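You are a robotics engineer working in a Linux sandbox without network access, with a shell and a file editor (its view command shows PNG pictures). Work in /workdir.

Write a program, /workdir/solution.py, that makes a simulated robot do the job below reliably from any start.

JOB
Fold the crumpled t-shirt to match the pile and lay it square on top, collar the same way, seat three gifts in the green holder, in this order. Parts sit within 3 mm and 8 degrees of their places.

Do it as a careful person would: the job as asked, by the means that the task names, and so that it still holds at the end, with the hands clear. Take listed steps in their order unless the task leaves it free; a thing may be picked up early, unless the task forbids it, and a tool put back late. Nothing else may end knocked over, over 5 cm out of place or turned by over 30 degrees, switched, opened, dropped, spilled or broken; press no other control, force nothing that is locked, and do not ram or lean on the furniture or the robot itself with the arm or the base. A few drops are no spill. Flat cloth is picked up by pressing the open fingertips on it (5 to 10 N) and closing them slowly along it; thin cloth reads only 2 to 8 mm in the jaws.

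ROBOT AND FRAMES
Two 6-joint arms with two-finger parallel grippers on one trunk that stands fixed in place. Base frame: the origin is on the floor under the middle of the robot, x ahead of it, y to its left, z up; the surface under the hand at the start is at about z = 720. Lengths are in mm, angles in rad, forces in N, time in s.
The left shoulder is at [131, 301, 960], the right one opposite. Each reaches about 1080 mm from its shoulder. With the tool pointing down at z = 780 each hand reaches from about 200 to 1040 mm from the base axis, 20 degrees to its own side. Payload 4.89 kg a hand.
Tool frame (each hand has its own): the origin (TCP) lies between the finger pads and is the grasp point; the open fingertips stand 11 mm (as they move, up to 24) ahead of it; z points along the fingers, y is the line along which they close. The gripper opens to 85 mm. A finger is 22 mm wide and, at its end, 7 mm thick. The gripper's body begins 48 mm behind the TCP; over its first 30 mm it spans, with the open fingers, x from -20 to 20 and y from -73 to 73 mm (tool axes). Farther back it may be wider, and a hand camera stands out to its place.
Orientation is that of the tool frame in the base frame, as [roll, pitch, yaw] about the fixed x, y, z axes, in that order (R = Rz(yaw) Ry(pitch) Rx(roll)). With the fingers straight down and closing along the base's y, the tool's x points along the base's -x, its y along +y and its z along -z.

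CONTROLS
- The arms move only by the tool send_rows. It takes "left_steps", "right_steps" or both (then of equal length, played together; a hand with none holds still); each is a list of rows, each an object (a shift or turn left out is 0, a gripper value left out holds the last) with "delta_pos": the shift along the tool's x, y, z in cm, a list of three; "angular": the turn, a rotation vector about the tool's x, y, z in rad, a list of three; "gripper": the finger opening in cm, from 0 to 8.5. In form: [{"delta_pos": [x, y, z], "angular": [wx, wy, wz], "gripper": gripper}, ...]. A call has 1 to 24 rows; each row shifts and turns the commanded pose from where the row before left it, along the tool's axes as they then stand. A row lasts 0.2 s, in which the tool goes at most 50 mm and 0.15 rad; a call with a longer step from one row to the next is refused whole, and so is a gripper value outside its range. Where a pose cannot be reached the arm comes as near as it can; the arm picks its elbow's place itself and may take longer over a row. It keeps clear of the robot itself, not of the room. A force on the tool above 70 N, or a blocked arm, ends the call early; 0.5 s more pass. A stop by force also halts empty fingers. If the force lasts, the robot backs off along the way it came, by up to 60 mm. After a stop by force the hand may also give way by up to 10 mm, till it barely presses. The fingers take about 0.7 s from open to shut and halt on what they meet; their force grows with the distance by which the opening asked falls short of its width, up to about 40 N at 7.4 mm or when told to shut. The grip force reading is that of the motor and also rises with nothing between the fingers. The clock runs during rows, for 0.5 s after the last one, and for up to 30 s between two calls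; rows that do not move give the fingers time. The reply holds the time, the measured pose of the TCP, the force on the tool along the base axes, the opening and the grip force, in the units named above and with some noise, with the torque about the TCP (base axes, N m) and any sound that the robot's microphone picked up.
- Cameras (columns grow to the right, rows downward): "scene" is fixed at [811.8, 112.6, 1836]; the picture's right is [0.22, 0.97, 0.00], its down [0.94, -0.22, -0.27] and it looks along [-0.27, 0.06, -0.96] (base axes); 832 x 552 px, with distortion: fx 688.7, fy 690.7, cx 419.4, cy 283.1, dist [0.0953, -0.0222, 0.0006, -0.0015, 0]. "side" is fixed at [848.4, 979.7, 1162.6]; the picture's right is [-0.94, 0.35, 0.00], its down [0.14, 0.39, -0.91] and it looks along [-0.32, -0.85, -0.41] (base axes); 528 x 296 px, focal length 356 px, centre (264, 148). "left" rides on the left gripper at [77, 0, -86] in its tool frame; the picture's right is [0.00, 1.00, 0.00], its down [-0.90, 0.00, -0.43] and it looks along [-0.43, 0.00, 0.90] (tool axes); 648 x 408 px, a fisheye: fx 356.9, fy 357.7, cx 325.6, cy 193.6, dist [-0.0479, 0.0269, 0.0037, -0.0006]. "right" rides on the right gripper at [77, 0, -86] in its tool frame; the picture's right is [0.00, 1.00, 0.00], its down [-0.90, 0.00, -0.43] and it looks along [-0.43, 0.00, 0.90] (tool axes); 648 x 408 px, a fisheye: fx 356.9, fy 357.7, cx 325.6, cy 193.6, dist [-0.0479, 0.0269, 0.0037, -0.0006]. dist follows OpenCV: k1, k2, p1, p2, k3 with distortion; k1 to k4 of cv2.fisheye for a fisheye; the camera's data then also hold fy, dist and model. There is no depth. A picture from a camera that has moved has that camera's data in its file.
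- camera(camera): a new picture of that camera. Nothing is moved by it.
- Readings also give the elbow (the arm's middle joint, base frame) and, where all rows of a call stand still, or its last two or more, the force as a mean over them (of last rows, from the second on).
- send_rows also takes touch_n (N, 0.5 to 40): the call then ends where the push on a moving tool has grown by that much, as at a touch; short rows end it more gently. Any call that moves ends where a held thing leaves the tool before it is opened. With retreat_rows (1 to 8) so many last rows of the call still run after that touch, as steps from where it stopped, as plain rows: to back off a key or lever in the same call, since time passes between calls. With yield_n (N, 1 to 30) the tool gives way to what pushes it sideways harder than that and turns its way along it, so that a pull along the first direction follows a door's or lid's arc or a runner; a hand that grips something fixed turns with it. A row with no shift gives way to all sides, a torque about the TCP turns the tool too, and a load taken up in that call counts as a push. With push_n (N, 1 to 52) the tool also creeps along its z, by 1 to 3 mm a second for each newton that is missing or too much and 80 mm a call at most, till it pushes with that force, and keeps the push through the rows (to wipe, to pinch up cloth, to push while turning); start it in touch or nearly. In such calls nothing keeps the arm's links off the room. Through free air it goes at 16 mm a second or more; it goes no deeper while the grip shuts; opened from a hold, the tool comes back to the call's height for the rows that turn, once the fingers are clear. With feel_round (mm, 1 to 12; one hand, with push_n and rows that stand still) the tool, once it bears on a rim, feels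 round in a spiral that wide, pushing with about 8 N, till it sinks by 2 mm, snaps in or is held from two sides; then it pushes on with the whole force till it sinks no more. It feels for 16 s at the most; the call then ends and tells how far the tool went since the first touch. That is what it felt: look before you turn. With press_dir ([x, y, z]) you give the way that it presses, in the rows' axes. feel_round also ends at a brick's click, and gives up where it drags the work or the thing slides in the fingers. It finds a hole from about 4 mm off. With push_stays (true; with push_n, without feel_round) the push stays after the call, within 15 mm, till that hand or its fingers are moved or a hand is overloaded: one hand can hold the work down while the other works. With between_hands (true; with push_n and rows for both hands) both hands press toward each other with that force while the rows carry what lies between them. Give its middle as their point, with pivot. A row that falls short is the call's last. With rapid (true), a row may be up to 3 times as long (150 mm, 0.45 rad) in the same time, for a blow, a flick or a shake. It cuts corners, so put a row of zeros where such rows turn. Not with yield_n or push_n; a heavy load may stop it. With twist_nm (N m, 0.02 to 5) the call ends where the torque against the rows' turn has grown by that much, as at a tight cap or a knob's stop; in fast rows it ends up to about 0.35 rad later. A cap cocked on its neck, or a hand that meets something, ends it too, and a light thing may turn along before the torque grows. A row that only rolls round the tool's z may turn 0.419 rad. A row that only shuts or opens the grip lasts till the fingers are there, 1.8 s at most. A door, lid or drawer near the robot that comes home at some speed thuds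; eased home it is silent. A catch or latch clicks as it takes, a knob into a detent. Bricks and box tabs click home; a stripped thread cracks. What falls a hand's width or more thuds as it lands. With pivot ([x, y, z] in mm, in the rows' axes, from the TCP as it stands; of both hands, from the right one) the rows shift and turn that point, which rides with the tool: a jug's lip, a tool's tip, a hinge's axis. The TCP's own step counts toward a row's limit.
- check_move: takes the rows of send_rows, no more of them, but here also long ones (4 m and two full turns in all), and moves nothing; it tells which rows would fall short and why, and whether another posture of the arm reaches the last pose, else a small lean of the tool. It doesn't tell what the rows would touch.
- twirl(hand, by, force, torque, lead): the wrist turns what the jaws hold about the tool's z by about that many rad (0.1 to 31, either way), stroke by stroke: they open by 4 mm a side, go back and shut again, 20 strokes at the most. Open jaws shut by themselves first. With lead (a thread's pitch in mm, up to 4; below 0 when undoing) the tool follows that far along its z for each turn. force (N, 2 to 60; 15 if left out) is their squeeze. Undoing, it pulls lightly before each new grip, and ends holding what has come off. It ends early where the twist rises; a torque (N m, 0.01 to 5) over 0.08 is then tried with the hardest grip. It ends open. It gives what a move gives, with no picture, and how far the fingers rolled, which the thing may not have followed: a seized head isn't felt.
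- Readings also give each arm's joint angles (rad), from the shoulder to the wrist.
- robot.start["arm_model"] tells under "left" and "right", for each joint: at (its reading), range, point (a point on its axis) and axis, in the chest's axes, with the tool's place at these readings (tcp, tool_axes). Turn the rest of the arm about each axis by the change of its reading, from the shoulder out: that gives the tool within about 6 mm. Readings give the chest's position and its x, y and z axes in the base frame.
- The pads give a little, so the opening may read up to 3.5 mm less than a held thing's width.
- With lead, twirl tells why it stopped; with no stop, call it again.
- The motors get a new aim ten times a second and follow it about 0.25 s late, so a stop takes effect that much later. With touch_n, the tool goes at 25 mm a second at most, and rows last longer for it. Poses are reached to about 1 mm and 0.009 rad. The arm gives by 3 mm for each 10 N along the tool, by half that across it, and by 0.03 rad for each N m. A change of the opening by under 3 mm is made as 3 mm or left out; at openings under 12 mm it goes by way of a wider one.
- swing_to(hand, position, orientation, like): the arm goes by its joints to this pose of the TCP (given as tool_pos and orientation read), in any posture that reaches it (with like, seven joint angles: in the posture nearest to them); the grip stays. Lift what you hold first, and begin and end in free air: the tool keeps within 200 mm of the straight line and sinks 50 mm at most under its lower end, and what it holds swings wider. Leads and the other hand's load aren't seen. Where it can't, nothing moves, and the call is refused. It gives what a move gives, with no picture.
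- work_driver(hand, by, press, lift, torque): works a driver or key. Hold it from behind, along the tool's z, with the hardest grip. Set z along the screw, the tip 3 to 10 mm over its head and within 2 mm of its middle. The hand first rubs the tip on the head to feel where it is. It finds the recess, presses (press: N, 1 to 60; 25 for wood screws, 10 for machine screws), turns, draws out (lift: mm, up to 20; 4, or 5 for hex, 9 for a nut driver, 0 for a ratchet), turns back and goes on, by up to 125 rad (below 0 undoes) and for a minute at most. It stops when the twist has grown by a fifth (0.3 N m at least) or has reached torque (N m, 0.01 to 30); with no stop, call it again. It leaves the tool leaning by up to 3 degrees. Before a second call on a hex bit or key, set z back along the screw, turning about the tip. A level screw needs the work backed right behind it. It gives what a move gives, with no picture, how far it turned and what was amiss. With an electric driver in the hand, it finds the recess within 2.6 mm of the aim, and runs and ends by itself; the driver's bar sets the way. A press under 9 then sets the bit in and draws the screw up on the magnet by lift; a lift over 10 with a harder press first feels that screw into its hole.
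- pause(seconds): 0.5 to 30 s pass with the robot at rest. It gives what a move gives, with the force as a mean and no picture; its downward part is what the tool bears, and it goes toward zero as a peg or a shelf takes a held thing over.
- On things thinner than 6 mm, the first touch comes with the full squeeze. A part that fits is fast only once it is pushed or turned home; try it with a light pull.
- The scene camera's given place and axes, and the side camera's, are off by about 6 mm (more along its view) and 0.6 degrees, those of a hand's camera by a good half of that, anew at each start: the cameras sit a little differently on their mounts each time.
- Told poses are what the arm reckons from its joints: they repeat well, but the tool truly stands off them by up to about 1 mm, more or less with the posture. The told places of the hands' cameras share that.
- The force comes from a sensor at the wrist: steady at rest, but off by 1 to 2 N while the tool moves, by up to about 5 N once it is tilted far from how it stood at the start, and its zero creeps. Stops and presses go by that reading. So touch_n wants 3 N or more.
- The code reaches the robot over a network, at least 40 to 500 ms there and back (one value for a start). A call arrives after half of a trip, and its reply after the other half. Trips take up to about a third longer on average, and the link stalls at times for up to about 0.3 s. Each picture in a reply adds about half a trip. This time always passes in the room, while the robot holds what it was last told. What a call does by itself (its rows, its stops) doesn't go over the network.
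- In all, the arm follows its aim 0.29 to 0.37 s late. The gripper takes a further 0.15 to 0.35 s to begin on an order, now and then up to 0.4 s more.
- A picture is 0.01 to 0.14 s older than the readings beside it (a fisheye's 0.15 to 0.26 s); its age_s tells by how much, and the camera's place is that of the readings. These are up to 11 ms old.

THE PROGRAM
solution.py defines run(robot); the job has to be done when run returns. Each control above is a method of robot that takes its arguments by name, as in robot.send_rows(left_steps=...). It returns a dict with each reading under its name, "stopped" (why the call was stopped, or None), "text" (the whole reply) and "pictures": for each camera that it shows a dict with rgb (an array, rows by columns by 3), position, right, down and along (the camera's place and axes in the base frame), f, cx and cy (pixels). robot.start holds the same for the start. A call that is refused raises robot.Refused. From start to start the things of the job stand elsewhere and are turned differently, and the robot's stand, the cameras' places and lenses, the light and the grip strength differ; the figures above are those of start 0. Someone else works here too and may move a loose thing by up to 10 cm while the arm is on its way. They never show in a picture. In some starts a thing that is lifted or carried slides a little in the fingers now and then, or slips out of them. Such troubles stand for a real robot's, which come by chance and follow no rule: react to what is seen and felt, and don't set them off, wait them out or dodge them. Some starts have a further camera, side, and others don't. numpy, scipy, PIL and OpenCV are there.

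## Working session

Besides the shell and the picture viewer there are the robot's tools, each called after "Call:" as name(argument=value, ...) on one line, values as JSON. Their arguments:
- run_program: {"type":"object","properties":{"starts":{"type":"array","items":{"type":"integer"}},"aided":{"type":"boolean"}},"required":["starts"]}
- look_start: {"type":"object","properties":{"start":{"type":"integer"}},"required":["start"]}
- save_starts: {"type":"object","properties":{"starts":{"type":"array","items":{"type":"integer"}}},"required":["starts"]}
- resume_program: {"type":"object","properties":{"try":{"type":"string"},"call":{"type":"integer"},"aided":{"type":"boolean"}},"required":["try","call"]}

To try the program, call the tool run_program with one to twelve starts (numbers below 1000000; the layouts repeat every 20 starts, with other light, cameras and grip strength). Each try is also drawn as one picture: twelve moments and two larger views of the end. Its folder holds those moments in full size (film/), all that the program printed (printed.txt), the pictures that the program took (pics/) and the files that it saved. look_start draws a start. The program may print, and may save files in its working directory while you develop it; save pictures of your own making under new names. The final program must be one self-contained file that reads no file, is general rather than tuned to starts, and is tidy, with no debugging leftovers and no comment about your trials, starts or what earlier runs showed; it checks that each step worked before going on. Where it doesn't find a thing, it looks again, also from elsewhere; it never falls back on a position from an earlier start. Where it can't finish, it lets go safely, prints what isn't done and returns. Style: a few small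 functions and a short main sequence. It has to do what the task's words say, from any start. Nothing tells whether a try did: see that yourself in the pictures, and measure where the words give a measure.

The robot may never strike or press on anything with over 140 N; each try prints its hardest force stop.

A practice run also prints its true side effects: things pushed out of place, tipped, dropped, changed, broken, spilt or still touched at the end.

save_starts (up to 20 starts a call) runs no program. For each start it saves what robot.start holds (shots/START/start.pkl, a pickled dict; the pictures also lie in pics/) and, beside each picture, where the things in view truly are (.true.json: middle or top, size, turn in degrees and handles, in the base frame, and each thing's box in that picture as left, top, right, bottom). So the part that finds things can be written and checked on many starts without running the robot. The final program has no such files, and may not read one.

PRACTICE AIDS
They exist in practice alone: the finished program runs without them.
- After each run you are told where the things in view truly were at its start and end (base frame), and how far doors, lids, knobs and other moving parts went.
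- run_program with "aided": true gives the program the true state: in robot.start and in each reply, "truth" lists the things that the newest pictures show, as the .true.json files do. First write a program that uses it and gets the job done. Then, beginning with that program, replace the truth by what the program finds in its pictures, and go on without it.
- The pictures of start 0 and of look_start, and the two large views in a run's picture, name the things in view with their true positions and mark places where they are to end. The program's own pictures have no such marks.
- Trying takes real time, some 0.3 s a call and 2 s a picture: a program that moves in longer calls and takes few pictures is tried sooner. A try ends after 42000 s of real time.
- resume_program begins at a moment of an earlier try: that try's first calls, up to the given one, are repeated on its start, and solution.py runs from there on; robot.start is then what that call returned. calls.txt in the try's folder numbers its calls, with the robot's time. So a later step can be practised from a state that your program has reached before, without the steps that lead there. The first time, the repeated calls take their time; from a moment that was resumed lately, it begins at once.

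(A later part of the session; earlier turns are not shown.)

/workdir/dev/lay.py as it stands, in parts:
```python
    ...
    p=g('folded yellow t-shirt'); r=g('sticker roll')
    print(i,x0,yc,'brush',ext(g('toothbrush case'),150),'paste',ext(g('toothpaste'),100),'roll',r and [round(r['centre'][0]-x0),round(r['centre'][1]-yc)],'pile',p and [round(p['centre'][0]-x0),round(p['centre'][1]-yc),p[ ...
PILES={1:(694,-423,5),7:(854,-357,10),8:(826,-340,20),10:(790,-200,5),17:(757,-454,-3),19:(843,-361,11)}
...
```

```bash
cd /workdir && grep -h "FAILED" runs/009_*/log.txt | cut -c1-110 | sed 's/row [0-9]*/row N/' | sort | uniq -c | sort -rn; for s in 40 41 43 46 50 51 54 57; do echo == $s; grep "^gift toothbrush\|FAILED\|tip_over\|seat/insert" runs/009_start$s/log.txt | awk '/gift toothpaste/{exit}1' | cut -c1-190 | sed 's/stopped in row.*asked; the c\?/TOUCH/; s/toothbrush case//' | head -$([ $s = 51 -o $s = 50 ] && echo 16 || echo 4); done
```

```text
      8 FAILED: the toothpaste is not in its pocket
      8 FAILED: the sticker roll is not in its pocket
      7 FAILED: the fingers met something beside the toothpaste
      7 FAILED: the fingers met something beside the toothbrush case
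      5 FAILED: a motion was stopped: stopped in row N (left hand): the held thing left the tool; the commanded pose i
      3 FAILED: a motion was stopped: stopped in row N (left hand): the held thing left the tool; the commanded pose 
      2 FAILED: the toothbrush case is not in its pocket
      2 FAILED: the fingers met something beside the sticker roll
      2 FAILED: a motion was stopped: stopped in row N (right hand): the held thing left the tool; the commanded pose 
== 40
gift  [-7.1, -0.2] -0.3 138.0 25.5 True 720.0 | true [970.0, 472.0, 731.0] 90.0 0 | pocket [848.9 471.2   0. ]
#61 seat/insert/lower T127 c123.2  L[849 472 785] F[0 -0 0] w24.0 g21
#62 seat/insert/lower T130 c126.0  L[849 471 766] F[0 0 0] w24.0 g22
gift  [-1.3, 0.5] 0.2 146.9 22.5 True 728.0 | true [850.0, 471.0, 744.0] 90.0 0 | pocket [848.5 471.1   0. ]
== 41
gift  [-1.7, 1.2] -0.3 141.0 22.5 True 728.0 | true [871.0, 287.0, 731.0] -90.0 0 | pocket [749.9 272.1   0. ]
#71 seat/insert/lower T136 c126.8  L[750 272 785] F[0 0 0] w24.0 g25
#72 seat/insert/lower T140 c128.9 TOUCH L[750 272 774] F[1 -1 1] w24.0 g24
#73 seat/insert T171 c146.4  L[747 274 773] F[-5 -0 6] w24.0 g24 !! the left tool went since the first touch: [-3.0, 1.7, -1.1]
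== 43
gift  [-3.6, 0.7] 0.5 139.0 23.8 True 728.0 | true [919.0, 391.0, 731.0] -90.0 0 | pocket [800.1 372.1   0. ]
#58 seat/insert/lower T115 c117.4  L[800 372 785] F[0 -0 0] w23.9 g27
#59 seat/insert/lower T119 c119.9 TOUCH L[800 372 774] F[0 -0 0] w23.9 g26
#60 seat/insert T129 c126.5 stopped in row 1 (left hand): it sank and bears again, or is held from two sides; the comm L[800 371 774] F[-1 -1 1] w23.9 g26 !! the left tool went since the fir
== 46
gift  [-0.4, 0.4] -0.4 142.2 21.8 True 728.0 | true [606.0, 458.0, 739.0] -177.0 0 | pocket [849.7 372.5   0. ]
#70 seat/insert/lower T120 c106.1  L[849 372 786] F[0 -0 0] w24.1 g26
#71 seat/insert/lower T123 c108.6  L[850 372 767] F[0 -0 0] w24.1 g25
gift  [-0.5, 0.4] -0.2 147.2 22.7 True 728.0 | true [850.0, 372.0, 744.0] 90.0 0 | pocket [849.7 372.6   0. ]
== 50
gift  [-0.5, -0.0] 0.0 144.7 20.8 True 728.0 | true [580.0, 472.0, 739.0] -90.0 0 | pocket [800.  471.6   0. ]
#57 seat/insert/lower T89 c82.9  L[800 471 786] F[0 1 0] w24.1 g29
#58 seat/insert/lower T92 c85.0 TOUCH L[800 472 775] F[1 1 -0] w24.1 g28
#59 seat/insert T108 c94.4 stopped in row 1 (left hand): it sank and bears again, or is held from two sides; the comm L[797 469 769] F[1 0 -0] w24.1 g29 !! the left tool went since the first
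gift  [0.1, -1.4] -0.2 151.7 23.5 True 728.0 | true [798.0, 438.0, 750.0] -90.0 4 | pocket [798.3 470.5   0. ]
FAILED: the fingers met something beside the 
gift  [-0.3, -1.4] -0.4 151.6 24.1 True 720.0 | true [798.0, 438.0, 750.0] -90.0 4 | pocket [798.9 470.7   0. ]
FAILED: the fingers met something beside the 
gift  [0.0, -0.9] -0.2 151.1 23.7 True 720.0 | true [798.0, 438.0, 750.0] -90.0 4 | pocket [798.4 470.4   0. ]
FAILED: the fingers met something beside the 
gift  [0.2, -1.2] -0.2 151.6 23.5 True 720.0 | true [798.0, 438.0, 750.0] -90.0 4 | pocket [798.3 470.4   0. ]
FAILED: the fingers met something beside the 
gift  [0.1, -2.3] -0.2 151.9 23.6 True 720.0 | true [798.0, 439.0, 750.0] -90.0 4 | pocket [798.4 470.5   0. ]
FAILED: the fingers met something beside the 
gift  [0.1, -1.9] -0.2 151.3 23.6 True 728.0 | true [798.0, 439.0, 750.0] -90.0 4 | pocket [798.5 470.3   0. ]
FAILED: the fingers met something beside the 
== 51
gift  [-0.1, 0.3] 0.4 141.5 20.3 False 728.0 | true [562.0, 295.0, 732.0] -93.0 90 | pocket [849.6 272.1   0. ]
#58 seat/tip_over T104 c94.8  L[835 74 780] F[1 0 1] w21.8 g29
#59 seat/tip_over T107 c97.0  L[834 73 755] F[2 -0 2] w21.8 g29
#60 seat/tip_over/let_go T109 c98.6  L[834 73 755] F[2 0 2] w37.8 g0
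#61 seat/tip_over/let_go T111 c100.4  L[813 73 810] F[1 1 1] w37.8 g0
gift  [-1.9, 2.0] 0.1 139.8 23.5 False 720.0 | true [851.0, 72.0, 735.0] -90.0 157 | pocket [849.5 272.    0. ]
#77 seat/tip_over T145 c130.1  L[616 -239 782] F[2 0 1] w24.2 g29
#78 seat/tip_over T149 c132.5  L[616 -240 756] F[1 0 1] w24.2 g28
#79 seat/tip_over/let_go T150 c133.9  L[616 -240 756] F[1 0 1] w37.8 g0
#80 seat/tip_over/let_go T152 c135.7  L[596 -240 811] F[1 0 0] w37.8 g0
gift  [-0.0, -1.4] 0.3 140.7 21.6 False 720.0 | true [650.0, -241.0, 731.0] -90.0 180 | pocket [849.5 272.1   0. ]
#96 seat/tip_over T186 c166.8  R[837 68 782] F[3 -1 0] w24.2 g29
#97 seat/tip_over T189 c169.2  R[836 69 757] F[2 0 2] w24.2 g30
#98 seat/tip_over/let_go T191 c170.6  R[836 69 756] F[2 -0 0] w37.8 g0
#99 seat/tip_over/let_go T193 c172.4  R[816 64 810] F[3 -1 -0] w37.8 g0
gift  [4.1, 3.9] 1.2 139.8 23.1 False 720.0 | true [853.0, 74.0, 744.0] -82.0 126 | pocket [849.8 272.    0. ]
== 54
gift  [-1.0, 0.6] -0.3 144.0 22.0 True 728.0 | true [541.0, 488.0, 739.0] 134.0 0 | pocket [800.  472.4   0. ]
#58 seat/insert/lower T97 c94.1  L[800 473 784] F[0 0 -0] w24.0 g17
#59 seat/insert/lower T101 c96.5  L[800 473 767] F[0 0 0] w24.0 g17
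gift  [-0.1, 1.1] -0.2 147.7 23.5 True 720.0 | true [800.0, 471.0, 744.0] 90.0 0 | pocket [799.7 472.3   0. ]
== 57
gift  [-0.5, -0.9] 0.0 145.0 20.9 True 728.0 | true [530.0, 272.0, 739.0] -90.0 0 | pocket [749.7 271.    0. ]
#58 seat/insert/lower T93 c88.7  L[749 271 784] F[0 0 -0] w24.0 g20
#59 seat/insert/lower T96 c91.0  L[749 271 767] F[0 0 -0] w24.0 g21
gift  [-0.1, -0.9] 0.2 147.3 23.7 True 720.0 | true [750.0, 272.0, 744.0] -90.0 0 | pocket [749.7 271.1   0. ]
```

```bash
cd /workdir; ls; ls src dev runs; cat mk.sh; wc -l src/*; cat src/a_core.py src/b_rig.py
```

```text
dev
mk.sh
pics
runs
shots
solution.py
src
start0
view
dev:
arms.py
e.py
fake.py
kin.py
lay.py
ld.py
lib0.py
lib1.py
mont.py
prim1.py
sheet.py
stage.py
util.py
vis0.py

runs:
002_start0
003_start0
003_start1
003_start3
004_start0
004_start1
004_start10
004_start14
004_start15
004_start16
004_start17
004_start18
004_start2
004_start3
004_start4
004_start5
005_start1
005_start10
005_start15
005_start17
005_start3
005_start5
006_start0
006_start1
006_start10
006_start11
006_start12
006_start16
006_start17
006_start2
006_start3
006_start4
006_start5
006_start9
007_start21
007_start23
007_start25
007_start27
007_start28
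007_start31
007_start32
007_start34
007_start36
007_start37
007_start38
007_start39
008_start40
008_start41
008_start43
008_start45
008_start46
008_start48
008_start51
008_start54
008_start57
008_start58
009_start40
009_start41
009_start43
009_start46
009_start50
009_start51
009_start54
009_start57

src:
a_core.py
b_rig.py
c_see.py
d_scene.py
e_gifts.py
x_gifts.py
x_survey.py
z_hook.py
#!/bin/bash
cat "$@" > /workdir/solution.py
   72 src/a_core.py
   79 src/b_rig.py
  135 src/c_see.py
  179 src/d_scene.py
  148 src/e_gifts.py
   14 src/x_gifts.py
   16 src/x_survey.py
   52 src/z_hook.py
  695 total
"""Fold a crumpled t-shirt onto its pile, then seat three gifts in the green holder."""
import cv2
import numpy as np
from scipy.optimize import least_squares
from scipy.spatial.transform import Rotation, Slerp

TABLE = 720.0
HANDS = ('left', 'right')
SIDE = {'left': 1, 'right': -1}
OTHER = {'left': 'right', 'right': 'left'}
X, Y, UP = np.eye(3)
FINGER = 24.0       # the shut fingertips stand this far ahead of the TCP
REACH = 803.0       # the longest span asked of upper arm and forearm


class Failed(Exception):
    """A step did not work."""


# ---------------------------------------------------------------- geometry

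def vec(*parts):
    return np.array(parts, float)


def at(point, z):
    return vec(point[0], point[1], z)


def unit(v):
    return v / max(np.linalg.norm(v), 1e-9)


def bearing(v):
    return np.degrees(np.arctan2(v[1], v[0]))


def heading(degrees):
    return vec(np.cos(np.radians(degrees)), np.sin(np.radians(degrees)), 0)


def nearest_turn(angle, wish, period=180):
    return wish + (angle - wish + period / 2) % period - period / 2


def down(yaw=0.0, tilt=0.0):
    """Fingers down, camera on the side opposite to yaw; tilt leans the fingers toward yaw."""
    return Rotation.from_euler('ZY', [yaw, -tilt], degrees=True).as_matrix() @ np.diag([-1., 1., -1.])


def arm_base(hand):
    return vec(60, 420 * SIDE[hand], 960)


def stretch(hand, tip, rot):
    """How far upper arm and forearm must span to put the fingertips at tip; 817 mm is straight."""
    wrist = tip - 266 * rot[:, 2] - arm_base(hand)
    out = unit(at(wrist, 0))
    link = unit(np.cross(rot[:, 2], np.cross(UP, out)))
    return np.linalg.norm(out * np.sqrt(max(wrist @ out, 134)**2 - 133**2) + UP * wrist[2] - 100 * link)


def aim(hand, tip, yaw, level=False):
    """Pose with the fingertips at tip, leaning just enough to reach; level keeps both tips equally high."""
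    out = unit(at(tip - arm_base(hand), 0))
    if level:
        out = heading(yaw) * np.sign(heading(yaw) @ out)
    for lean in np.arange(0, 35 if level else 71):
        rot = Rotation.from_rotvec(np.radians(lean) * np.cross(out, UP)).as_matrix() @ down(yaw)
        if stretch(hand, tip, rot) < REACH:
            break
    return tip + UP * 11 * abs(rot[2, 0]) - FINGER * rot[:, 2], rot


# ---------------------------------------------------------------- the robot

class Rig:
    """The robot with its newest readings, moved along poses given in the base frame."""

    def __init__(self, robot):
        self.robot = robot
        self.state = robot.start
        self.error = {hand: np.zeros(6) for hand in HANDS}

    def pose(self, hand):
        rot = Rotation.from_euler('xyz', self.state[hand + '_orientation']).as_matrix()
        return vec(*self.state[hand + '_tool_pos']), rot

    def tip(self, hand):
        pos, rot = self.pose(hand)
        return pos + FINGER * rot[:, 2] - UP * 11 * abs(rot[2, 0])

    def width(self, hand):
        return self.state[hand + '_width']

    def rows(self, steps, **options):
        self.state = self.robot.send_rows(**{h + '_steps': s for h, s in steps.items()}, **options)
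        return self.state['stopped']

    def grip(self, hands, width):
        return self.rows({h: [{'gripper': width / 10}] for h in hands})

    def look(self, hand):
        cam = self.robot.camera(camera=hand)['pictures'][hand]
        return corrected(develop(cam, *self.pose(hand)), self.error[hand])

    def move(self, ways, speed=400, grip=None, rest=0, **options):
        """Take each hand through its list of poses; returns why the motion was stopped, if it was."""
        points = {h: np.array([p for p, _ in [self.pose(h)] + way]) for h, way in ways.items()}
        turns = {h: Rotation.from_matrix([r for _, r in [self.pose(h)] + way]) for h, way in ways.items()}
        legs = [np.maximum(np.linalg.norm(np.diff(points[h], axis=0), axis=1),
                           340 * (turns[h][:-1].inv() * turns[h][1:]).magnitude()) for h in ways]
        knots = np.r_[0, np.cumsum(np.max(legs, axis=0) + 1e-3)]
        count = int(np.ceil(knots[-1] / (0.2 * speed)))
        count += 2 * (count > 1)
        ease = np.minimum(np.minimum(np.arange(count), np.arange(count)[::-1]) + 1, 3)
        marks = np.minimum(np.cumsum(ease) / ease.sum(), 1) * knots[-1]
        if np.diff(np.r_[0, marks]).max() > 48:
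            options['rapid'] = True
        for part in np.array_split(np.r_[marks, [marks[-1]] * rest], (count + rest + 23) // 24):
            steps = {}
            for h in ways:
                spots = np.stack([np.interp(part, knots, axis) for axis in points[h].T], 1)
                poses = [self.pose(h)] + list(zip(spots, Slerp(knots, turns[h])(part).as_matrix()))
                steps[h] = [{'delta_pos': (r.T @ (q - p) / 10).tolist(),
                             'angular': Rotation.from_matrix(r.T @ s).as_rotvec().tolist(),
                             **({} if grip is None else {'gripper': grip / 10})}
                            for (p, r), (q, s) in zip(poses, poses[1:])]
            stopped = self.rows(steps, **options)
            if stopped:
                return stopped
            if any(np.linalg.norm(self.pose(h)[0] - points[h][-1]) > 12 for h in ways) and part[-1] == marks[-1]:
                return 'fell short'
        return None

    def go(self, ways, **options):
        """As move, for free air, where a stop means that the step failed."""
        stopped = self.move(ways, **options)
        if stopped:
            raise Failed(f'a motion was stopped: {stopped}')

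    def travel(self, goals, clear=TABLE + 130, **options):
        """Take each hand up, across and down to its goal pose, with the TCP at least at clear on the way."""
        def raised(pose):
            return at(pose[0], max(pose[0][2], clear)), pose[1]
        self.go({h: [raised(self.pose(h)), raised(goal), goal] for h, goal in goals.items()}, rest=3, **options)

    def watch(self, poses):
        """The pictures of the open hands from these poses."""
        self.travel(poses, speed=600, grip=85)
        return [self.look(hand) for hand in poses]
```

```bash
cd /workdir; cat src/c_see.py src/d_scene.py
```

```text
# ---------------------------------------------------------------- pictures

def axes(cam):
    return np.array([cam['right'], cam['down'], cam['along']], float)


def project(cam, points):
    x, y, z = np.moveaxis((points - cam['position']) @ axes(cam).T, -1, 0)
    radius = np.maximum(np.hypot(x, y), 1e-9)
    angle = np.arctan2(radius, z)
    scale = angle * np.polyval(np.r_[cam['dist'][::-1], 1], angle**2) / radius
    return np.stack([x * scale * cam['f'] + cam['cx'], y * scale * cam['fy'] + cam['cy']], -1)


def corrected(cam, error):
    """The camera with its mounting error (a shift and a turn in its own axes) taken out."""
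    right, below, along = Rotation.from_rotvec(error[3:]).as_matrix().T @ axes(cam)
    return {**cam, 'position': cam['position'] + error[:3] @ axes(cam), 'right': right, 'down': below, 'along': along}


def tints(rgb):
    """Per pixel, the logarithms of red over green, blue over green, and green, less those of the blue table."""
    red, green, blue = np.log(cv2.GaussianBlur(rgb.astype(np.float32), (0, 0), 0.6) + 4).transpose(2, 0, 1)
    tint = np.stack([red - green, blue - green, green], -1)
    table = np.abs(blue - red - 0.52) < 0.28
    if table.mean() < 0.02:
        raise Failed('the table is not in view')
    return tint - np.median(tint[table], axis=0)


def hide(cam, corners):
    """Marks what a convex body hides in the picture as unseen."""
    cv2.fillConvexPoly(cam['clear'], cv2.convexHull(project(cam, corners).astype(np.int32)), 0)


def develop(cam, pos, rot):
    """Adds to a hand's picture its tints and the mask of what the open fingers leave clear."""
    cam = {**cam, 'tint': tints(cam['rgb']), 'clear': np.ones(cam['rgb'].shape[:2], np.float32)}
    for outline in (((39, 14), (53, 14), (39, -28), (57, -28)), ((36, -20), (72, -20), (22, -55), (110, -55))):
        for side in (1, -1):
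            hide(cam, pos + np.array([(x, side * y, z) for x in (-14, 14) for y, z in outline]) @ rot.T)
    return cam


def view(hand, point, distance, yaw=0.0, tilt=0.0):
    """Pose that shows the point in the middle of the free part of the hand's picture, leaning just enough to reach."""
    out = unit(at(point - arm_base(hand), 0))
    for lean in np.radians(np.arange(60)):
        rot = Rotation.from_rotvec(lean * np.cross(out, UP)).as_matrix() @ down(yaw, tilt)
        pos = point - rot @ (vec(77, 0, -86) + distance * vec(-0.24, 0, 0.97))
        if stretch(hand, pos + FINGER * rot[:, 2], rot) < REACH - 15:
            break
    return pos, rot


def morph(mask, operation, size):
    disc = cv2.getStructuringElement(cv2.MORPH_ELLIPSE, (size, size))
    return cv2.morphologyEx(mask.astype(np.uint8), operation, disc) > 0


class Plan:
    """Pictures redrawn from straight above at height z: 1 mm a cell, rows along x, columns along y."""

    def __init__(self, cams, centre, half, z):
        self.origin = np.round(at(centre, 0) - vec(half, half, 0)) + UP * z
        self.cells = self.origin + np.stack(np.mgrid[:2 * half, :2 * half, :1], -1)[:, :, 0]
        self.tint = np.zeros(self.cells.shape, np.float32)
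        steepest = np.zeros(self.cells.shape[:2])
        for cam in cams:
            pixels = project(cam, self.cells).astype(np.float32)
            steep = cv2.remap(cam['clear'], pixels, None, cv2.INTER_NEAREST) * (cam['position'][2] - z)
            steep /= np.linalg.norm(self.cells - cam['position'], axis=2)
            better = steep > steepest
            self.tint[better] = cv2.remap(cam['tint'], pixels, None, cv2.INTER_LINEAR, borderMode=cv2.BORDER_REPLICATE)[better]
            steepest[better] = steep[better]
        self.seen = steepest > 0

    def points(self, cells):
        """Base-frame points of OpenCV's (column, row) pairs."""
        cells = np.reshape(cells, (-1, 2))
        return self.origin + np.c_[cells[:, ::-1], np.zeros(len(cells))]

    def cover(self, points):
        """Mask of the convex hull of the points."""
        hull = cv2.convexHull(np.round(points - self.origin)[:, 1::-1].astype(np.int32))
        return cv2.fillConvexPoly(np.zeros(self.seen.shape, np.uint8), hull, 1) > 0

    def colour(self, name):
        """Mask of a colour, judged against the table's own."""
        red, blue, _ = self.tint.transpose(2, 0, 1)
        return self.seen & {'table': np.hypot(red, blue) < 0.12,
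                            'pale': np.hypot(red - 0.29, blue + 0.2) < 0.15,
                            'yellow': (blue < -0.6) & (red > 0.15) & (red < 0.2 - 0.6 * blue),
                            'green': (blue < -0.33) & (red < -0.2),
                            'blue': (blue > 0.16) & (red < -0.1),
                            'red': (blue > -0.6) & (red > 0.7)}[name]

    def outlines(self, mask, least=200):
        """Outlines of the mask's blobs of at least that area, largest first."""
        found = cv2.findContours(mask.astype(np.uint8), cv2.RETR_EXTERNAL, cv2.CHAIN_APPROX_NONE)[0]
        return [self.points(c) for c in sorted(found, key=cv2.contourArea, reverse=True) if cv2.contourArea(c) >= least]


def matches(a, b):
    """Pairs of points that show the same detail in two plans."""
    lights = [p.tint[..., 2] + p.tint[..., 1] / 2 for p in (a, b)]
    greys = [np.uint8(np.clip(128 + 150 * (g - cv2.GaussianBlur(g, (0, 0), 8)), 0, 255)) for g in lights]
    both = morph(a.seen & b.seen, cv2.MORPH_ERODE, 31).astype(np.uint8)
    first = cv2.goodFeaturesToTrack(greys[0], 60, 0.02, 8, mask=both, blockSize=7)
    if first is None:
        return np.zeros((2, 0, 3))
    second = cv2.calcOpticalFlowPyrLK(*greys, first, None, winSize=(15, 15), maxLevel=2)[0]
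    back = cv2.calcOpticalFlowPyrLK(*greys[::-1], second, None, winSize=(15, 15), maxLevel=2)[0]
    good = np.linalg.norm(back - first, axis=2)[:, 0] < 0.3
    return a.points(first[good]), b.points(second[good])


def mounting_error(cams, centre):
    """The camera's error that makes the sight lines to the same details meet."""
    plans = [Plan([cam], centre, 190, centre[2]) for cam in cams]
    pairs = [[(cams[k], (seen - cams[k]['position']) @ axes(cams[k]).T) for k, seen in zip((i, j), matches(plans[i], plans[j]))]
             for i in range(len(cams)) for j in range(i)]
    usual = vec(3, 3, 3, 0.005, 0.005, 0.005)

    def gaps(error):
        out = [1.5 * error]
        for (a, p), (b, q) in pairs:
            a, b = corrected(a, error * usual), corrected(b, error * usual)
            across = np.cross(p @ axes(a), q @ axes(b))
            gap = across @ (a['position'] - b['position']) / np.linalg.norm(across, axis=1)
            out.append(np.sign(gap) * np.sqrt(np.log1p((gap / 0.5)**2)))
        return np.concatenate(out)
    return least_squares(gaps, np.zeros(6)).x * usual


# ---------------------------------------------------------------- the things on the table

BOARD = TABLE + 8
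PILE = (229, 189, TABLE + 50)       # length, width, top
HOLDER = (190, 120, TABLE + 22)
LANE = 265                          # the shirt needs this much room on each side of the lane's middle
# Per gift: its size, and its pocket's place along the holder and toward the holder's lettering.
GIFTS = {'toothbrush case': ((150, 24, 22), (0, 30)),
         'toothpaste': ((100, 30, 28), (33, -30)),
         'sticker roll': ((40, 40, 26), (-60, -30))}


class Box:
    """A rectangle seen from above."""

    def __init__(self, centre, yaw, length, width):
        self.centre, self.yaw, self.length, self.width = at(centre, 0), yaw, length, width
        self.along, self.across = heading(yaw), heading(yaw + 90)

    def turned(self, yaw):
        box = Box(self.centre, yaw, self.length, self.width)
        box.upright, box.foot = self.upright, self.foot
        return box

    def point(self, u, v, z=0.0):
        return at(self.centre + u * self.along + v * self.across, z)

    def local(self, points):
        return (points - self.centre) @ self.along, (points - self.centre) @ self.across

    def corners(self, z=0.0, margin=0.0):
        return np.array([self.point(u * (self.length / 2 + margin), v * (self.width / 2 + margin), z)
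                         for u in (1, -1) for v in (1, -1)])


def even_box(points):
    """The box with the same middle and spread as the points' convex hull; yaw is that of its long side."""
    m = cv2.moments(cv2.convexHull(points[:, :2].astype(np.float32)))
    spread, ways = np.linalg.eigh(np.array([[m['mu20'], m['mu11']], [m['mu11'], m['mu02']]]) / m['m00'])
    return Box(vec(m['m10'], m['m01']) / m['m00'], bearing(ways[:, 1]), *np.sqrt(12 * spread[::-1]))


def tight_box(points, yaw=0.0):
    """The smallest box round the points, with its first side nearest to yaw."""
    centre, _, turn = cv2.minAreaRect(points[:, :2].astype(np.float32))
    box = Box(centre, nearest_turn(turn, yaw, 90), 0, 0)
    return Box(centre, box.yaw, *np.ptp(box.local(points), axis=1))


def area(outline):
    return cv2.contourArea(outline[:, :2].astype(np.float32))


def overview(rig):
    return rig.watch({h: view(h, vec(720, 350 * SIDE[h], TABLE), 680, -90 * SIDE[h]) for h in HANDS})


def from_above(rig, hand, box, z, distance, turn=0):
    """Plan of a thing from straight above it, with the picture's long side along the thing's."""
    yaw = nearest_turn(box.yaw + 90, -30 * SIDE[hand]) + turn
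    return Plan(rig.watch({hand: view(hand, at(box.centre, z), distance, yaw, -14)}), box.centre, 200, z)


def spot_table(plan):
    """The table top as a box, from its front edge."""
    x, y, _ = plan.cells[morph(plan.colour('table'), cv2.MORPH_OPEN, 7)].T
    if len(x) < 100000:
        raise Failed('the table was not found')
    front = np.percentile(x, 1) - 4
    right, left = np.percentile(y[x < front + 25], 0.2), np.percentile(y, 99.8)
    return Box(vec(front + 320, (left + right) / 2), 0, 640, left - right)


def spot_pile(plan, within):
    """The yellow blob that is most like a folded shirt."""
    blobs = plan.outlines(morph(plan.colour('yellow') & within, cv2.MORPH_OPEN, 9), 0.7 * PILE[0] * PILE[1])
    boxes = [(area(blob) / (box.length * box.width), box) for blob in blobs for box in [tight_box(blob)]]
    boxes = [(fill, box) for fill, box in boxes if fill > 0.8 and abs(box.length - PILE[0]) + abs(box.width - PILE[1]) < 70]
    return max(boxes, key=lambda pair: pair[0])[1] if boxes else None


def spot_holder(plan, within):
    """The holder, turned so that its lettering lies on the side of 'across'."""
    green = plan.colour('green') & within
    blobs = plan.outlines(morph(green, cv2.MORPH_OPEN, 3), 0.4 * HOLDER[0] * HOLDER[1])
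    if not blobs:
        return None
    box = even_box(blobs[0])
    u, v = box.local(plan.cells[~green & plan.seen])
    rims = [np.sum((np.abs(u) < 40) & (np.abs(side * v - 51) < 4)) for side in (1, -1)]
    return Box(box.centre, box.yaw + 180 * np.argmax(rims), box.length, box.width)


def roll_mask(plan, within):
    """The small white thing that stands out most from what lies round it."""
    light = np.where(plan.colour('pale'), np.maximum(plan.tint[..., 2], 0.3), 0.3).astype(np.float32)
    radius = np.hypot(*np.mgrid[-29:30, -29:30])
    inner, outer = [cv2.filter2D(light, -1, np.float32(ring / ring.sum()))
                    for ring in ((radius > 11) & (radius < 18), (radius > 24) & (radius < 29))]
    coloured = morph(plan.colour('red') | plan.colour('blue') | plan.colour('yellow'), cv2.MORPH_DILATE, 13)
    score = (inner - outer) * (within & ~morph(coloured, cv2.MORPH_CLOSE, 51))
    best = np.unravel_index(score.argmax(), score.shape)
    near = np.linalg.norm(plan.cells - plan.cells[best], axis=2) < 25
    return near & (light > inner[best] - 0.4 * score[best]) & (score[best] > 0.12)


def spot_gift(plan, within, name):
    """A gift's top face, whether that is its proper top, and the height of what it lies on."""
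    length, width, _ = GIFTS[name][0]
    colour = {'toothbrush case': 'blue', 'toothpaste': 'red'}.get(name)
    mask = plan.colour(colour) & within if colour else roll_mask(plan, within)
    blobs = plan.outlines(morph(morph(mask, cv2.MORPH_CLOSE, 5), cv2.MORPH_OPEN, 5), 0.35 * length * width)
    if not blobs:
        return None
    box = even_box(blobs[0])
    u, v = box.local(plan.cells)
    if name == 'toothpaste':
        # Its top is red but for a white stripe along one side.
        stripes = [plan.tint[..., 2][(np.abs(u) < 40) & (np.abs(side * v - box.width / 2 - 4) < 2)].mean() for side in (1, -1)]
        upright = box.width < width - 4.5
        box = Box(box.point(0, upright * np.sign(stripes[0] - stripes[1]) * 4), box.yaw, box.length, box.width)
    elif name == 'toothbrush case':
        upright = (~mask)[(np.abs(u) < 35) & (np.abs(v) < 6)].mean() > 0.1
    else:
        upright = (~mask)[np.hypot(u, v) < 7].mean() > 0.8 and box.width > 30
    gap = np.maximum(np.abs(u) - length / 2, np.abs(v) - width / 2)
    box.upright, box.foot = upright, TABLE if plan.colour('pale')[np.abs(gap - 9) < 2].mean() < 0.05 else BOARD
    return box


class Bench:
    """The table with its pile and holder, and the free lane between them."""

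    def __init__(self, rig):
        self.rig = rig
        self.cams = overview(rig)
        self.table = spot_table(Plan(self.cams, vec(750, 0), 620, TABLE))
        self.front = self.table.point(-self.table.length / 2, 0)[0]
        self.pile, self.holder = self.search('pile', spot_pile), self.search('holder', spot_holder)
        self.calibrate('left', self.holder.point(0, -60, HOLDER[2]))
        self.calibrate('right', at(self.pile.centre, PILE[2]))
        self.measure_pile()
        self.mid = (self.pile.corners(margin=10)[:, 1].max() + self.holder.corners()[:, 1].min()) / 2

    def within(self, plan):
        return plan.cover(self.table.corners(margin=25))

    def search(self, name, spot, *args):
        """Finds a thing in the newest overview, else in a fresh one, else from nearer views all over the table."""
        spots = [self.table.point(u, v, TABLE) for u in (-200, 100) for v in (300, 0, -300)]
        for look in [None, overview] + spots:
            if look is overview:
                self.cams = overview(self.rig)
            cams = self.cams if look is None or look is overview else self.glance(look)
            plan = Plan(cams, self.table.centre, 520, TABLE + 28)
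            found = spot(plan, self.within(plan), *args)
            if found:
                return found
        raise Failed(f'the {name} was not found')

    def glance(self, point):
        hand = 'left' if point[1] > self.table.centre[1] else 'right'
        self.park(OTHER[hand])
        return self.rig.watch({hand: view(hand, point, 450)})

    def park(self, *hands):
        self.rig.travel({h: (vec(self.front, 480 * SIDE[h], 1080), down(-30 * SIDE[h])) for h in hands}, speed=600)

    def calibrate(self, hand, centre):
        side = SIDE[hand]
        cams = [self.rig.watch({hand: view(hand, centre, distance, yaw * side, tilt)})[0]
                for distance, yaw, tilt in ((300, -90, 15), (200, -90, -15), (220, 0, -15), (260, 80, 15), (300, 0, 25), (460, 0, 0))]
        self.rig.error[hand] = mounting_error(cams, centre)

    def measure_pile(self):
        plan = from_above(self.rig, 'right', self.pile, PILE[2] - 8, 420)
        self.pile = spot_pile(plan, self.within(plan)) or self.search('pile', spot_pile)
```

```bash
cd /workdir; cat src/e_gifts.py src/x_gifts.py src/z_hook.py
```

```text
# ---------------------------------------------------------------- the gifts

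BITE = 9        # the fingertips hold a gift this far above its bottom


def measure(bench, hand, name, box):
    """A close look at a gift that was last seen as box; None if it is not there."""
    for _ in range(3):
        plan = from_above(bench.rig, hand, box, TABLE + 4 + GIFTS[name][0][2], 240)
        last, box = box, spot_gift(plan, bench.within(plan), name)
        if box and name == 'sticker roll' and box.upright:
            box = box.turned(last.yaw)
        if not box or np.linalg.norm(box.centre - last.centre) < 10:
            return box
    return None


def find_gift(bench, name):
    """The gift and the hand on its side."""
    for _ in range(3):
        rough = bench.search(name, spot_gift, name)
        hand = 'left' if rough.centre[1] > bench.mid - 120 else 'right'
        bench.park(OTHER[hand])
        box = measure(bench, hand, name, rough.turned(0) if name == 'sticker roll' else rough)
        if box:
            return hand, box
        bench.cams = overview(bench.rig)
    raise Failed(f'the {name} was not found')


def jaw_pose(hand, box, z):
    return aim(hand, at(box.centre, z), nearest_turn(box.yaw, -40 * SIDE[hand]), level=True)


def let_go(rig, hand, name):
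    rig.grip([hand], GIFTS[name][0][1] + 14)
    pos, rot = rig.pose(hand)
    rig.go({hand: [(pos - 25 * rot[:, 2], rot), (pos - 25 * rot[:, 2] + 40 * UP, rot)]}, speed=150)


def take(rig, hand, name, box):
    _, width, height = GIFTS[name][0]
    width = width if box.upright else min(box.width, height)
    rig.travel({hand: jaw_pose(hand, box, BOARD + height + 10)}, speed=600, grip=width + 16)
    if rig.move({hand: [jaw_pose(hand, box, box.foot + BITE)]}, speed=30, touch_n=6):
        raise Failed(f'the fingers met something beside the {name}')
    rig.grip([hand], width - 5)
    if not width - 4.2 < rig.width(hand) < width + 3:
        raise Failed(f'the {name} was not gripped')


def lower(rig, hand, box, floor, rim):
    """Lowers the held gift at box from above rim to floor; returns how far it stayed above floor."""
    rig.travel({hand: jaw_pose(hand, box, rim + BITE + 10)}, clear=TABLE + 80, speed=250)
    rig.move({hand: [jaw_pose(hand, box, floor + BITE)]}, speed=15, touch_n=4)
    return rig.tip(hand)[2] - floor - BITE


def insert(rig, pocket):
    """Lowers the held gift into its pocket, feeling round if it lands on the rim."""
    goal = HOLDER[2] + 1
    if lower(rig, 'left', pocket, goal - BITE, HOLDER[2]) > 3.5:
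        rig.rows({'left': [{}]}, push_n=6, feel_round=4)
    return rig.tip('left')[2] < goal + 3.5


def free_spot(bench, name, wish, lane=0):
    """The free flat place nearest to wish that is at least lane mm off the middle of the lane, on wish's side."""
    plan = Plan(bench.cams, bench.table.centre, 480, TABLE)
    inside = plan.cover(bench.table.corners(margin=-10)) & (plan.cells[..., 0] < 1050)
    inside &= (plan.cells[..., 1] - bench.mid) * np.sign(wish[1] - bench.mid) > lane - 1000 * (lane == 0)
    room = np.maximum(*[cv2.distanceTransform(np.uint8(mask & inside), cv2.DIST_L2, 5)
                        for mask in (plan.colour('table'), plan.colour('pale') & ~morph(roll_mask(plan, inside), cv2.MORPH_DILATE, 15))])
    spots = plan.cells[room > min(GIFTS[name][0][0] / 2 + 15, room.max() - 1)]
    return Box(spots[np.linalg.norm(spots - at(wish, TABLE), axis=1).argmin()], 90, 0, 0)


def set_down(bench, hand, name, spot):
    lower(bench.rig, hand, spot, TABLE - 3, BOARD)
    let_go(bench.rig, hand, name)


def tip_over(bench, hand, name, spot):
    """Lets the held gift go close above the table, rolled so far that it comes to rest on its next face."""
    rig = bench.rig
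    rot = Rotation.from_rotvec(np.radians(-53) * spot.along).as_matrix() @ jaw_pose(hand, spot, TABLE)[1]
    tip = at(spot.centre, TABLE + 0.4 * rig.width(hand) + 12)
    rig.travel({hand: (tip + 25 * UP - FINGER * rot[:, 2], rot)}, speed=250)
    rig.move({hand: [(tip - FINGER * rot[:, 2], rot)]}, speed=25, touch_n=4)
    let_go(rig, hand, name)


def clear_lane(bench):
    """Moves the gifts out of the way of the shirt."""
    for name in GIFTS:
        box = bench.search(name, spot_gift, name)
        if np.abs(box.corners()[:, 1] - bench.mid).min() < LANE:
            hand, box = find_gift(bench, name)
            spot = free_spot(bench, name, box.centre, LANE)
            take(bench.rig, hand, name, box)
            set_down(bench, hand, name, spot)
            bench.cams = overview(bench.rig)


def find_pocket(bench, name):
    """The gift's pocket, from two opposite looks at the holder."""
    for _ in range(3):
        plans = [from_above(bench.rig, 'left', bench.holder, HOLDER[2], 290, turn) for turn in (-90, 80, 0)][::-1]
        boxes = [spot_holder(plan, bench.within(plan)) for plan in plans]
        log('holder',[(np.round(b.centre-SPY.truth['gift holder']['centre'],1)[:2].tolist(),float(round(b.yaw-270,2)),int(b.length),int(b.width)) for b in boxes if b])
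        if all(boxes) and np.linalg.norm(boxes[0].centre - bench.holder.centre) < 20:
            bench.holder = boxes[0]
            return Box(bench.holder.point(GIFTS[name][1][0], GIFTS[name][1][1]), bench.holder.yaw, 0, 0)
        bench.cams = overview(bench.rig)
        bench.holder = bench.search('holder', spot_holder)
    raise Failed('the holder was not found')


def seat(bench, name):
    """Brings a gift into its pocket; one that is out of reach, on its side or will not go in is first laid in the lane."""
    rig = bench.rig
    for _ in range(8):
        try:
            bench.cams = overview(rig)
            pocket = find_pocket(bench, name)
            hand, box = find_gift(bench, name)
            t=SPY.truth[name]; log('gift',name,np.round(box.centre-t['centre'],1)[:2].tolist(),round(nearest_turn(box.yaw-t['yaw'],0),1),round(box.length,1),round(box.width,1),box.upright,box.foot,'| true',t['centre'],t['yaw'],t['tilt'],'| pocket',np.round(pocket.centre,1))
            if box.upright and np.linalg.norm(box.centre - pocket.centre) < 3.5:
                return
            spot = free_spot(bench, name, vec(bench.front + 170, bench.mid + 60, 0))
            take(rig, hand, name, box)
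            if not box.upright:
                tip_over(bench, hand, name, spot)
            elif hand == 'left' and insert(rig, pocket):
                let_go(rig, hand, name)
            else:
                set_down(bench, hand, name, spot)
        except Failed:
            back_off(bench)
    raise Failed(f'the {name} is not in its pocket')


def back_off(bench):
    rig = bench.rig
    rig.grip(HANDS, 60)
    bench.park(*HANDS)


def run(robot):
    rig = Rig(robot)
    bench = Bench(rig)
    t=SPY.truth['folded yellow t-shirt']
    log('cal',{h:np.round(np.r_[e[:3],np.degrees(e[3:])],2).tolist() for h,e in rig.error.items()},'mid',bench.mid,'front',bench.front)
    log('pile',np.round(bench.pile.centre-t['centre'],1)[:2],round(bench.pile.yaw-t['yaw']-90,1),bench.pile.length,bench.pile.width,'| true',t['centre'],t['yaw']+90)
    clear_lane(bench)
    bench.mid_free=True
    for name in GIFTS:
        try: seat(bench, name)
        except Failed as e: print(e)
    bench.park(*HANDS)


# ================= development hook (not part of the final program)
import time as _time, pickle as _pickle, inspect as _inspect, traceback as _tb
_LOG=open('log.txt','w')
def log(*a):
    print(*[np.round(x,1) if isinstance(x,(np.ndarray,float)) else x for x in a],file=_LOG,flush=True)
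_KEYS=('tool_pos','orientation','ft_force','wrist_torque','width','grasp_force','joint angles','elbow')
class Spy:
    def __init__(s,robot):
        s._r=robot; s.start=robot.start; s.Refused=robot.Refused; s.n=0; s.t0=_time.time(); s.last=robot.start
        s.truth={}; s._take(robot.start)
        s.number=int(__import__('os').getcwd().split('start')[-1]) if 'start' in __import__('os').getcwd() else 0; s.layout=s.number%20
        log('start',s.number,_time.ctime())
    def _take(s,r):
        for t in sorted(r.get('truth',[]),key=lambda t:t['centre'][2]):
            if t['name'].startswith('folded') and t['centre'][2]<750: continue
            s.truth[t['name']]=t
    def __getattr__(s,name):
        def call(**k):
            who=[f.function for f in _inspect.stack()[1:] if f.filename==_inspect.stack()[0].filename]
            who='/'.join(w for w in who[::-1] if w not in ('run','_run','rows','move','go','look','grip','travel','watch','<dictcomp>','<listcomp>','<lambda>','<genexpr>','attempt','__init__'))
            try: r=getattr(s._r,name)(**k)
            except s.Refused as e: log('REFUSED',who,e); raise
            s.n+=1; s._take(r)
            I=lambda v:' '.join(f'{x:.0f}' for x in v)
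            msg=f"#{s.n} {who} {'CAM '+k['camera'] if name=='camera' else ''}"
            if 'left_tool_pos' in r:
                s.last=r; msg+=f"T{_time.time()-s.t0:.0f} c{r['clock']} {(r['stopped'] or '')[:90]}"
                for h in HANDS:
                    if h+'_steps' in k or k.get('hand')==h: msg+=f" {h[0].upper()}[{I(r[h+'_tool_pos'])}] F[{I(r[h+'_ft_force'])}] w{r[h+'_width']} g{r[h+'_grasp_force']:.0f}"
                extra=[l for l in r['text'].split('\n') if l and not l.startswith(tuple(h+'_'+x for h in HANDS for x in _KEYS)+('chest','clock','stopped','stops so far','left joints allow','right joints allow','left_mean','right_mean'))]
                if extra: msg+=' !! '+' '.join(extra)[:240]
            t=next((t for t in r.get('truth',[]) if t['name']=='yellow t-shirt' and 'own_corners' in t),None)
            if t and (name=='camera'): msg+=' | '+' | '.join(I(c) for c in t['own_corners'])+f" | n {I(t['neck'])} o{t['lies_open']} top{t['top_z']:.0f}"
            if name=='camera':
                _pickle.dump(dict(pic=r['pictures'][k['camera']],truth=dict(s.truth),who=who,cam=k['camera'],error=RIG.error.get(k['camera']),state={a:b for a,b in s.last.items() if a.startswith(HANDS)}),open(f'p_{s.n:03d}.pkl','wb'))
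            log(msg)
            return r
        return call
_init=Rig.__init__
def _new(s,r):
    global RIG; RIG=s; _init(s,r)
Rig.__init__=_new
Failed.__init__=lambda s,m:(Exception.__init__(s,m),log('FAILED:',m))[0]
_run=run
def run(robot):
    global SPY
    SPY=Spy(robot)
    try: _run(SPY)
    except Exception: log(_tb.format_exc()); print(_tb.format_exc()[-80:])
    log('end',_time.ctime())
```

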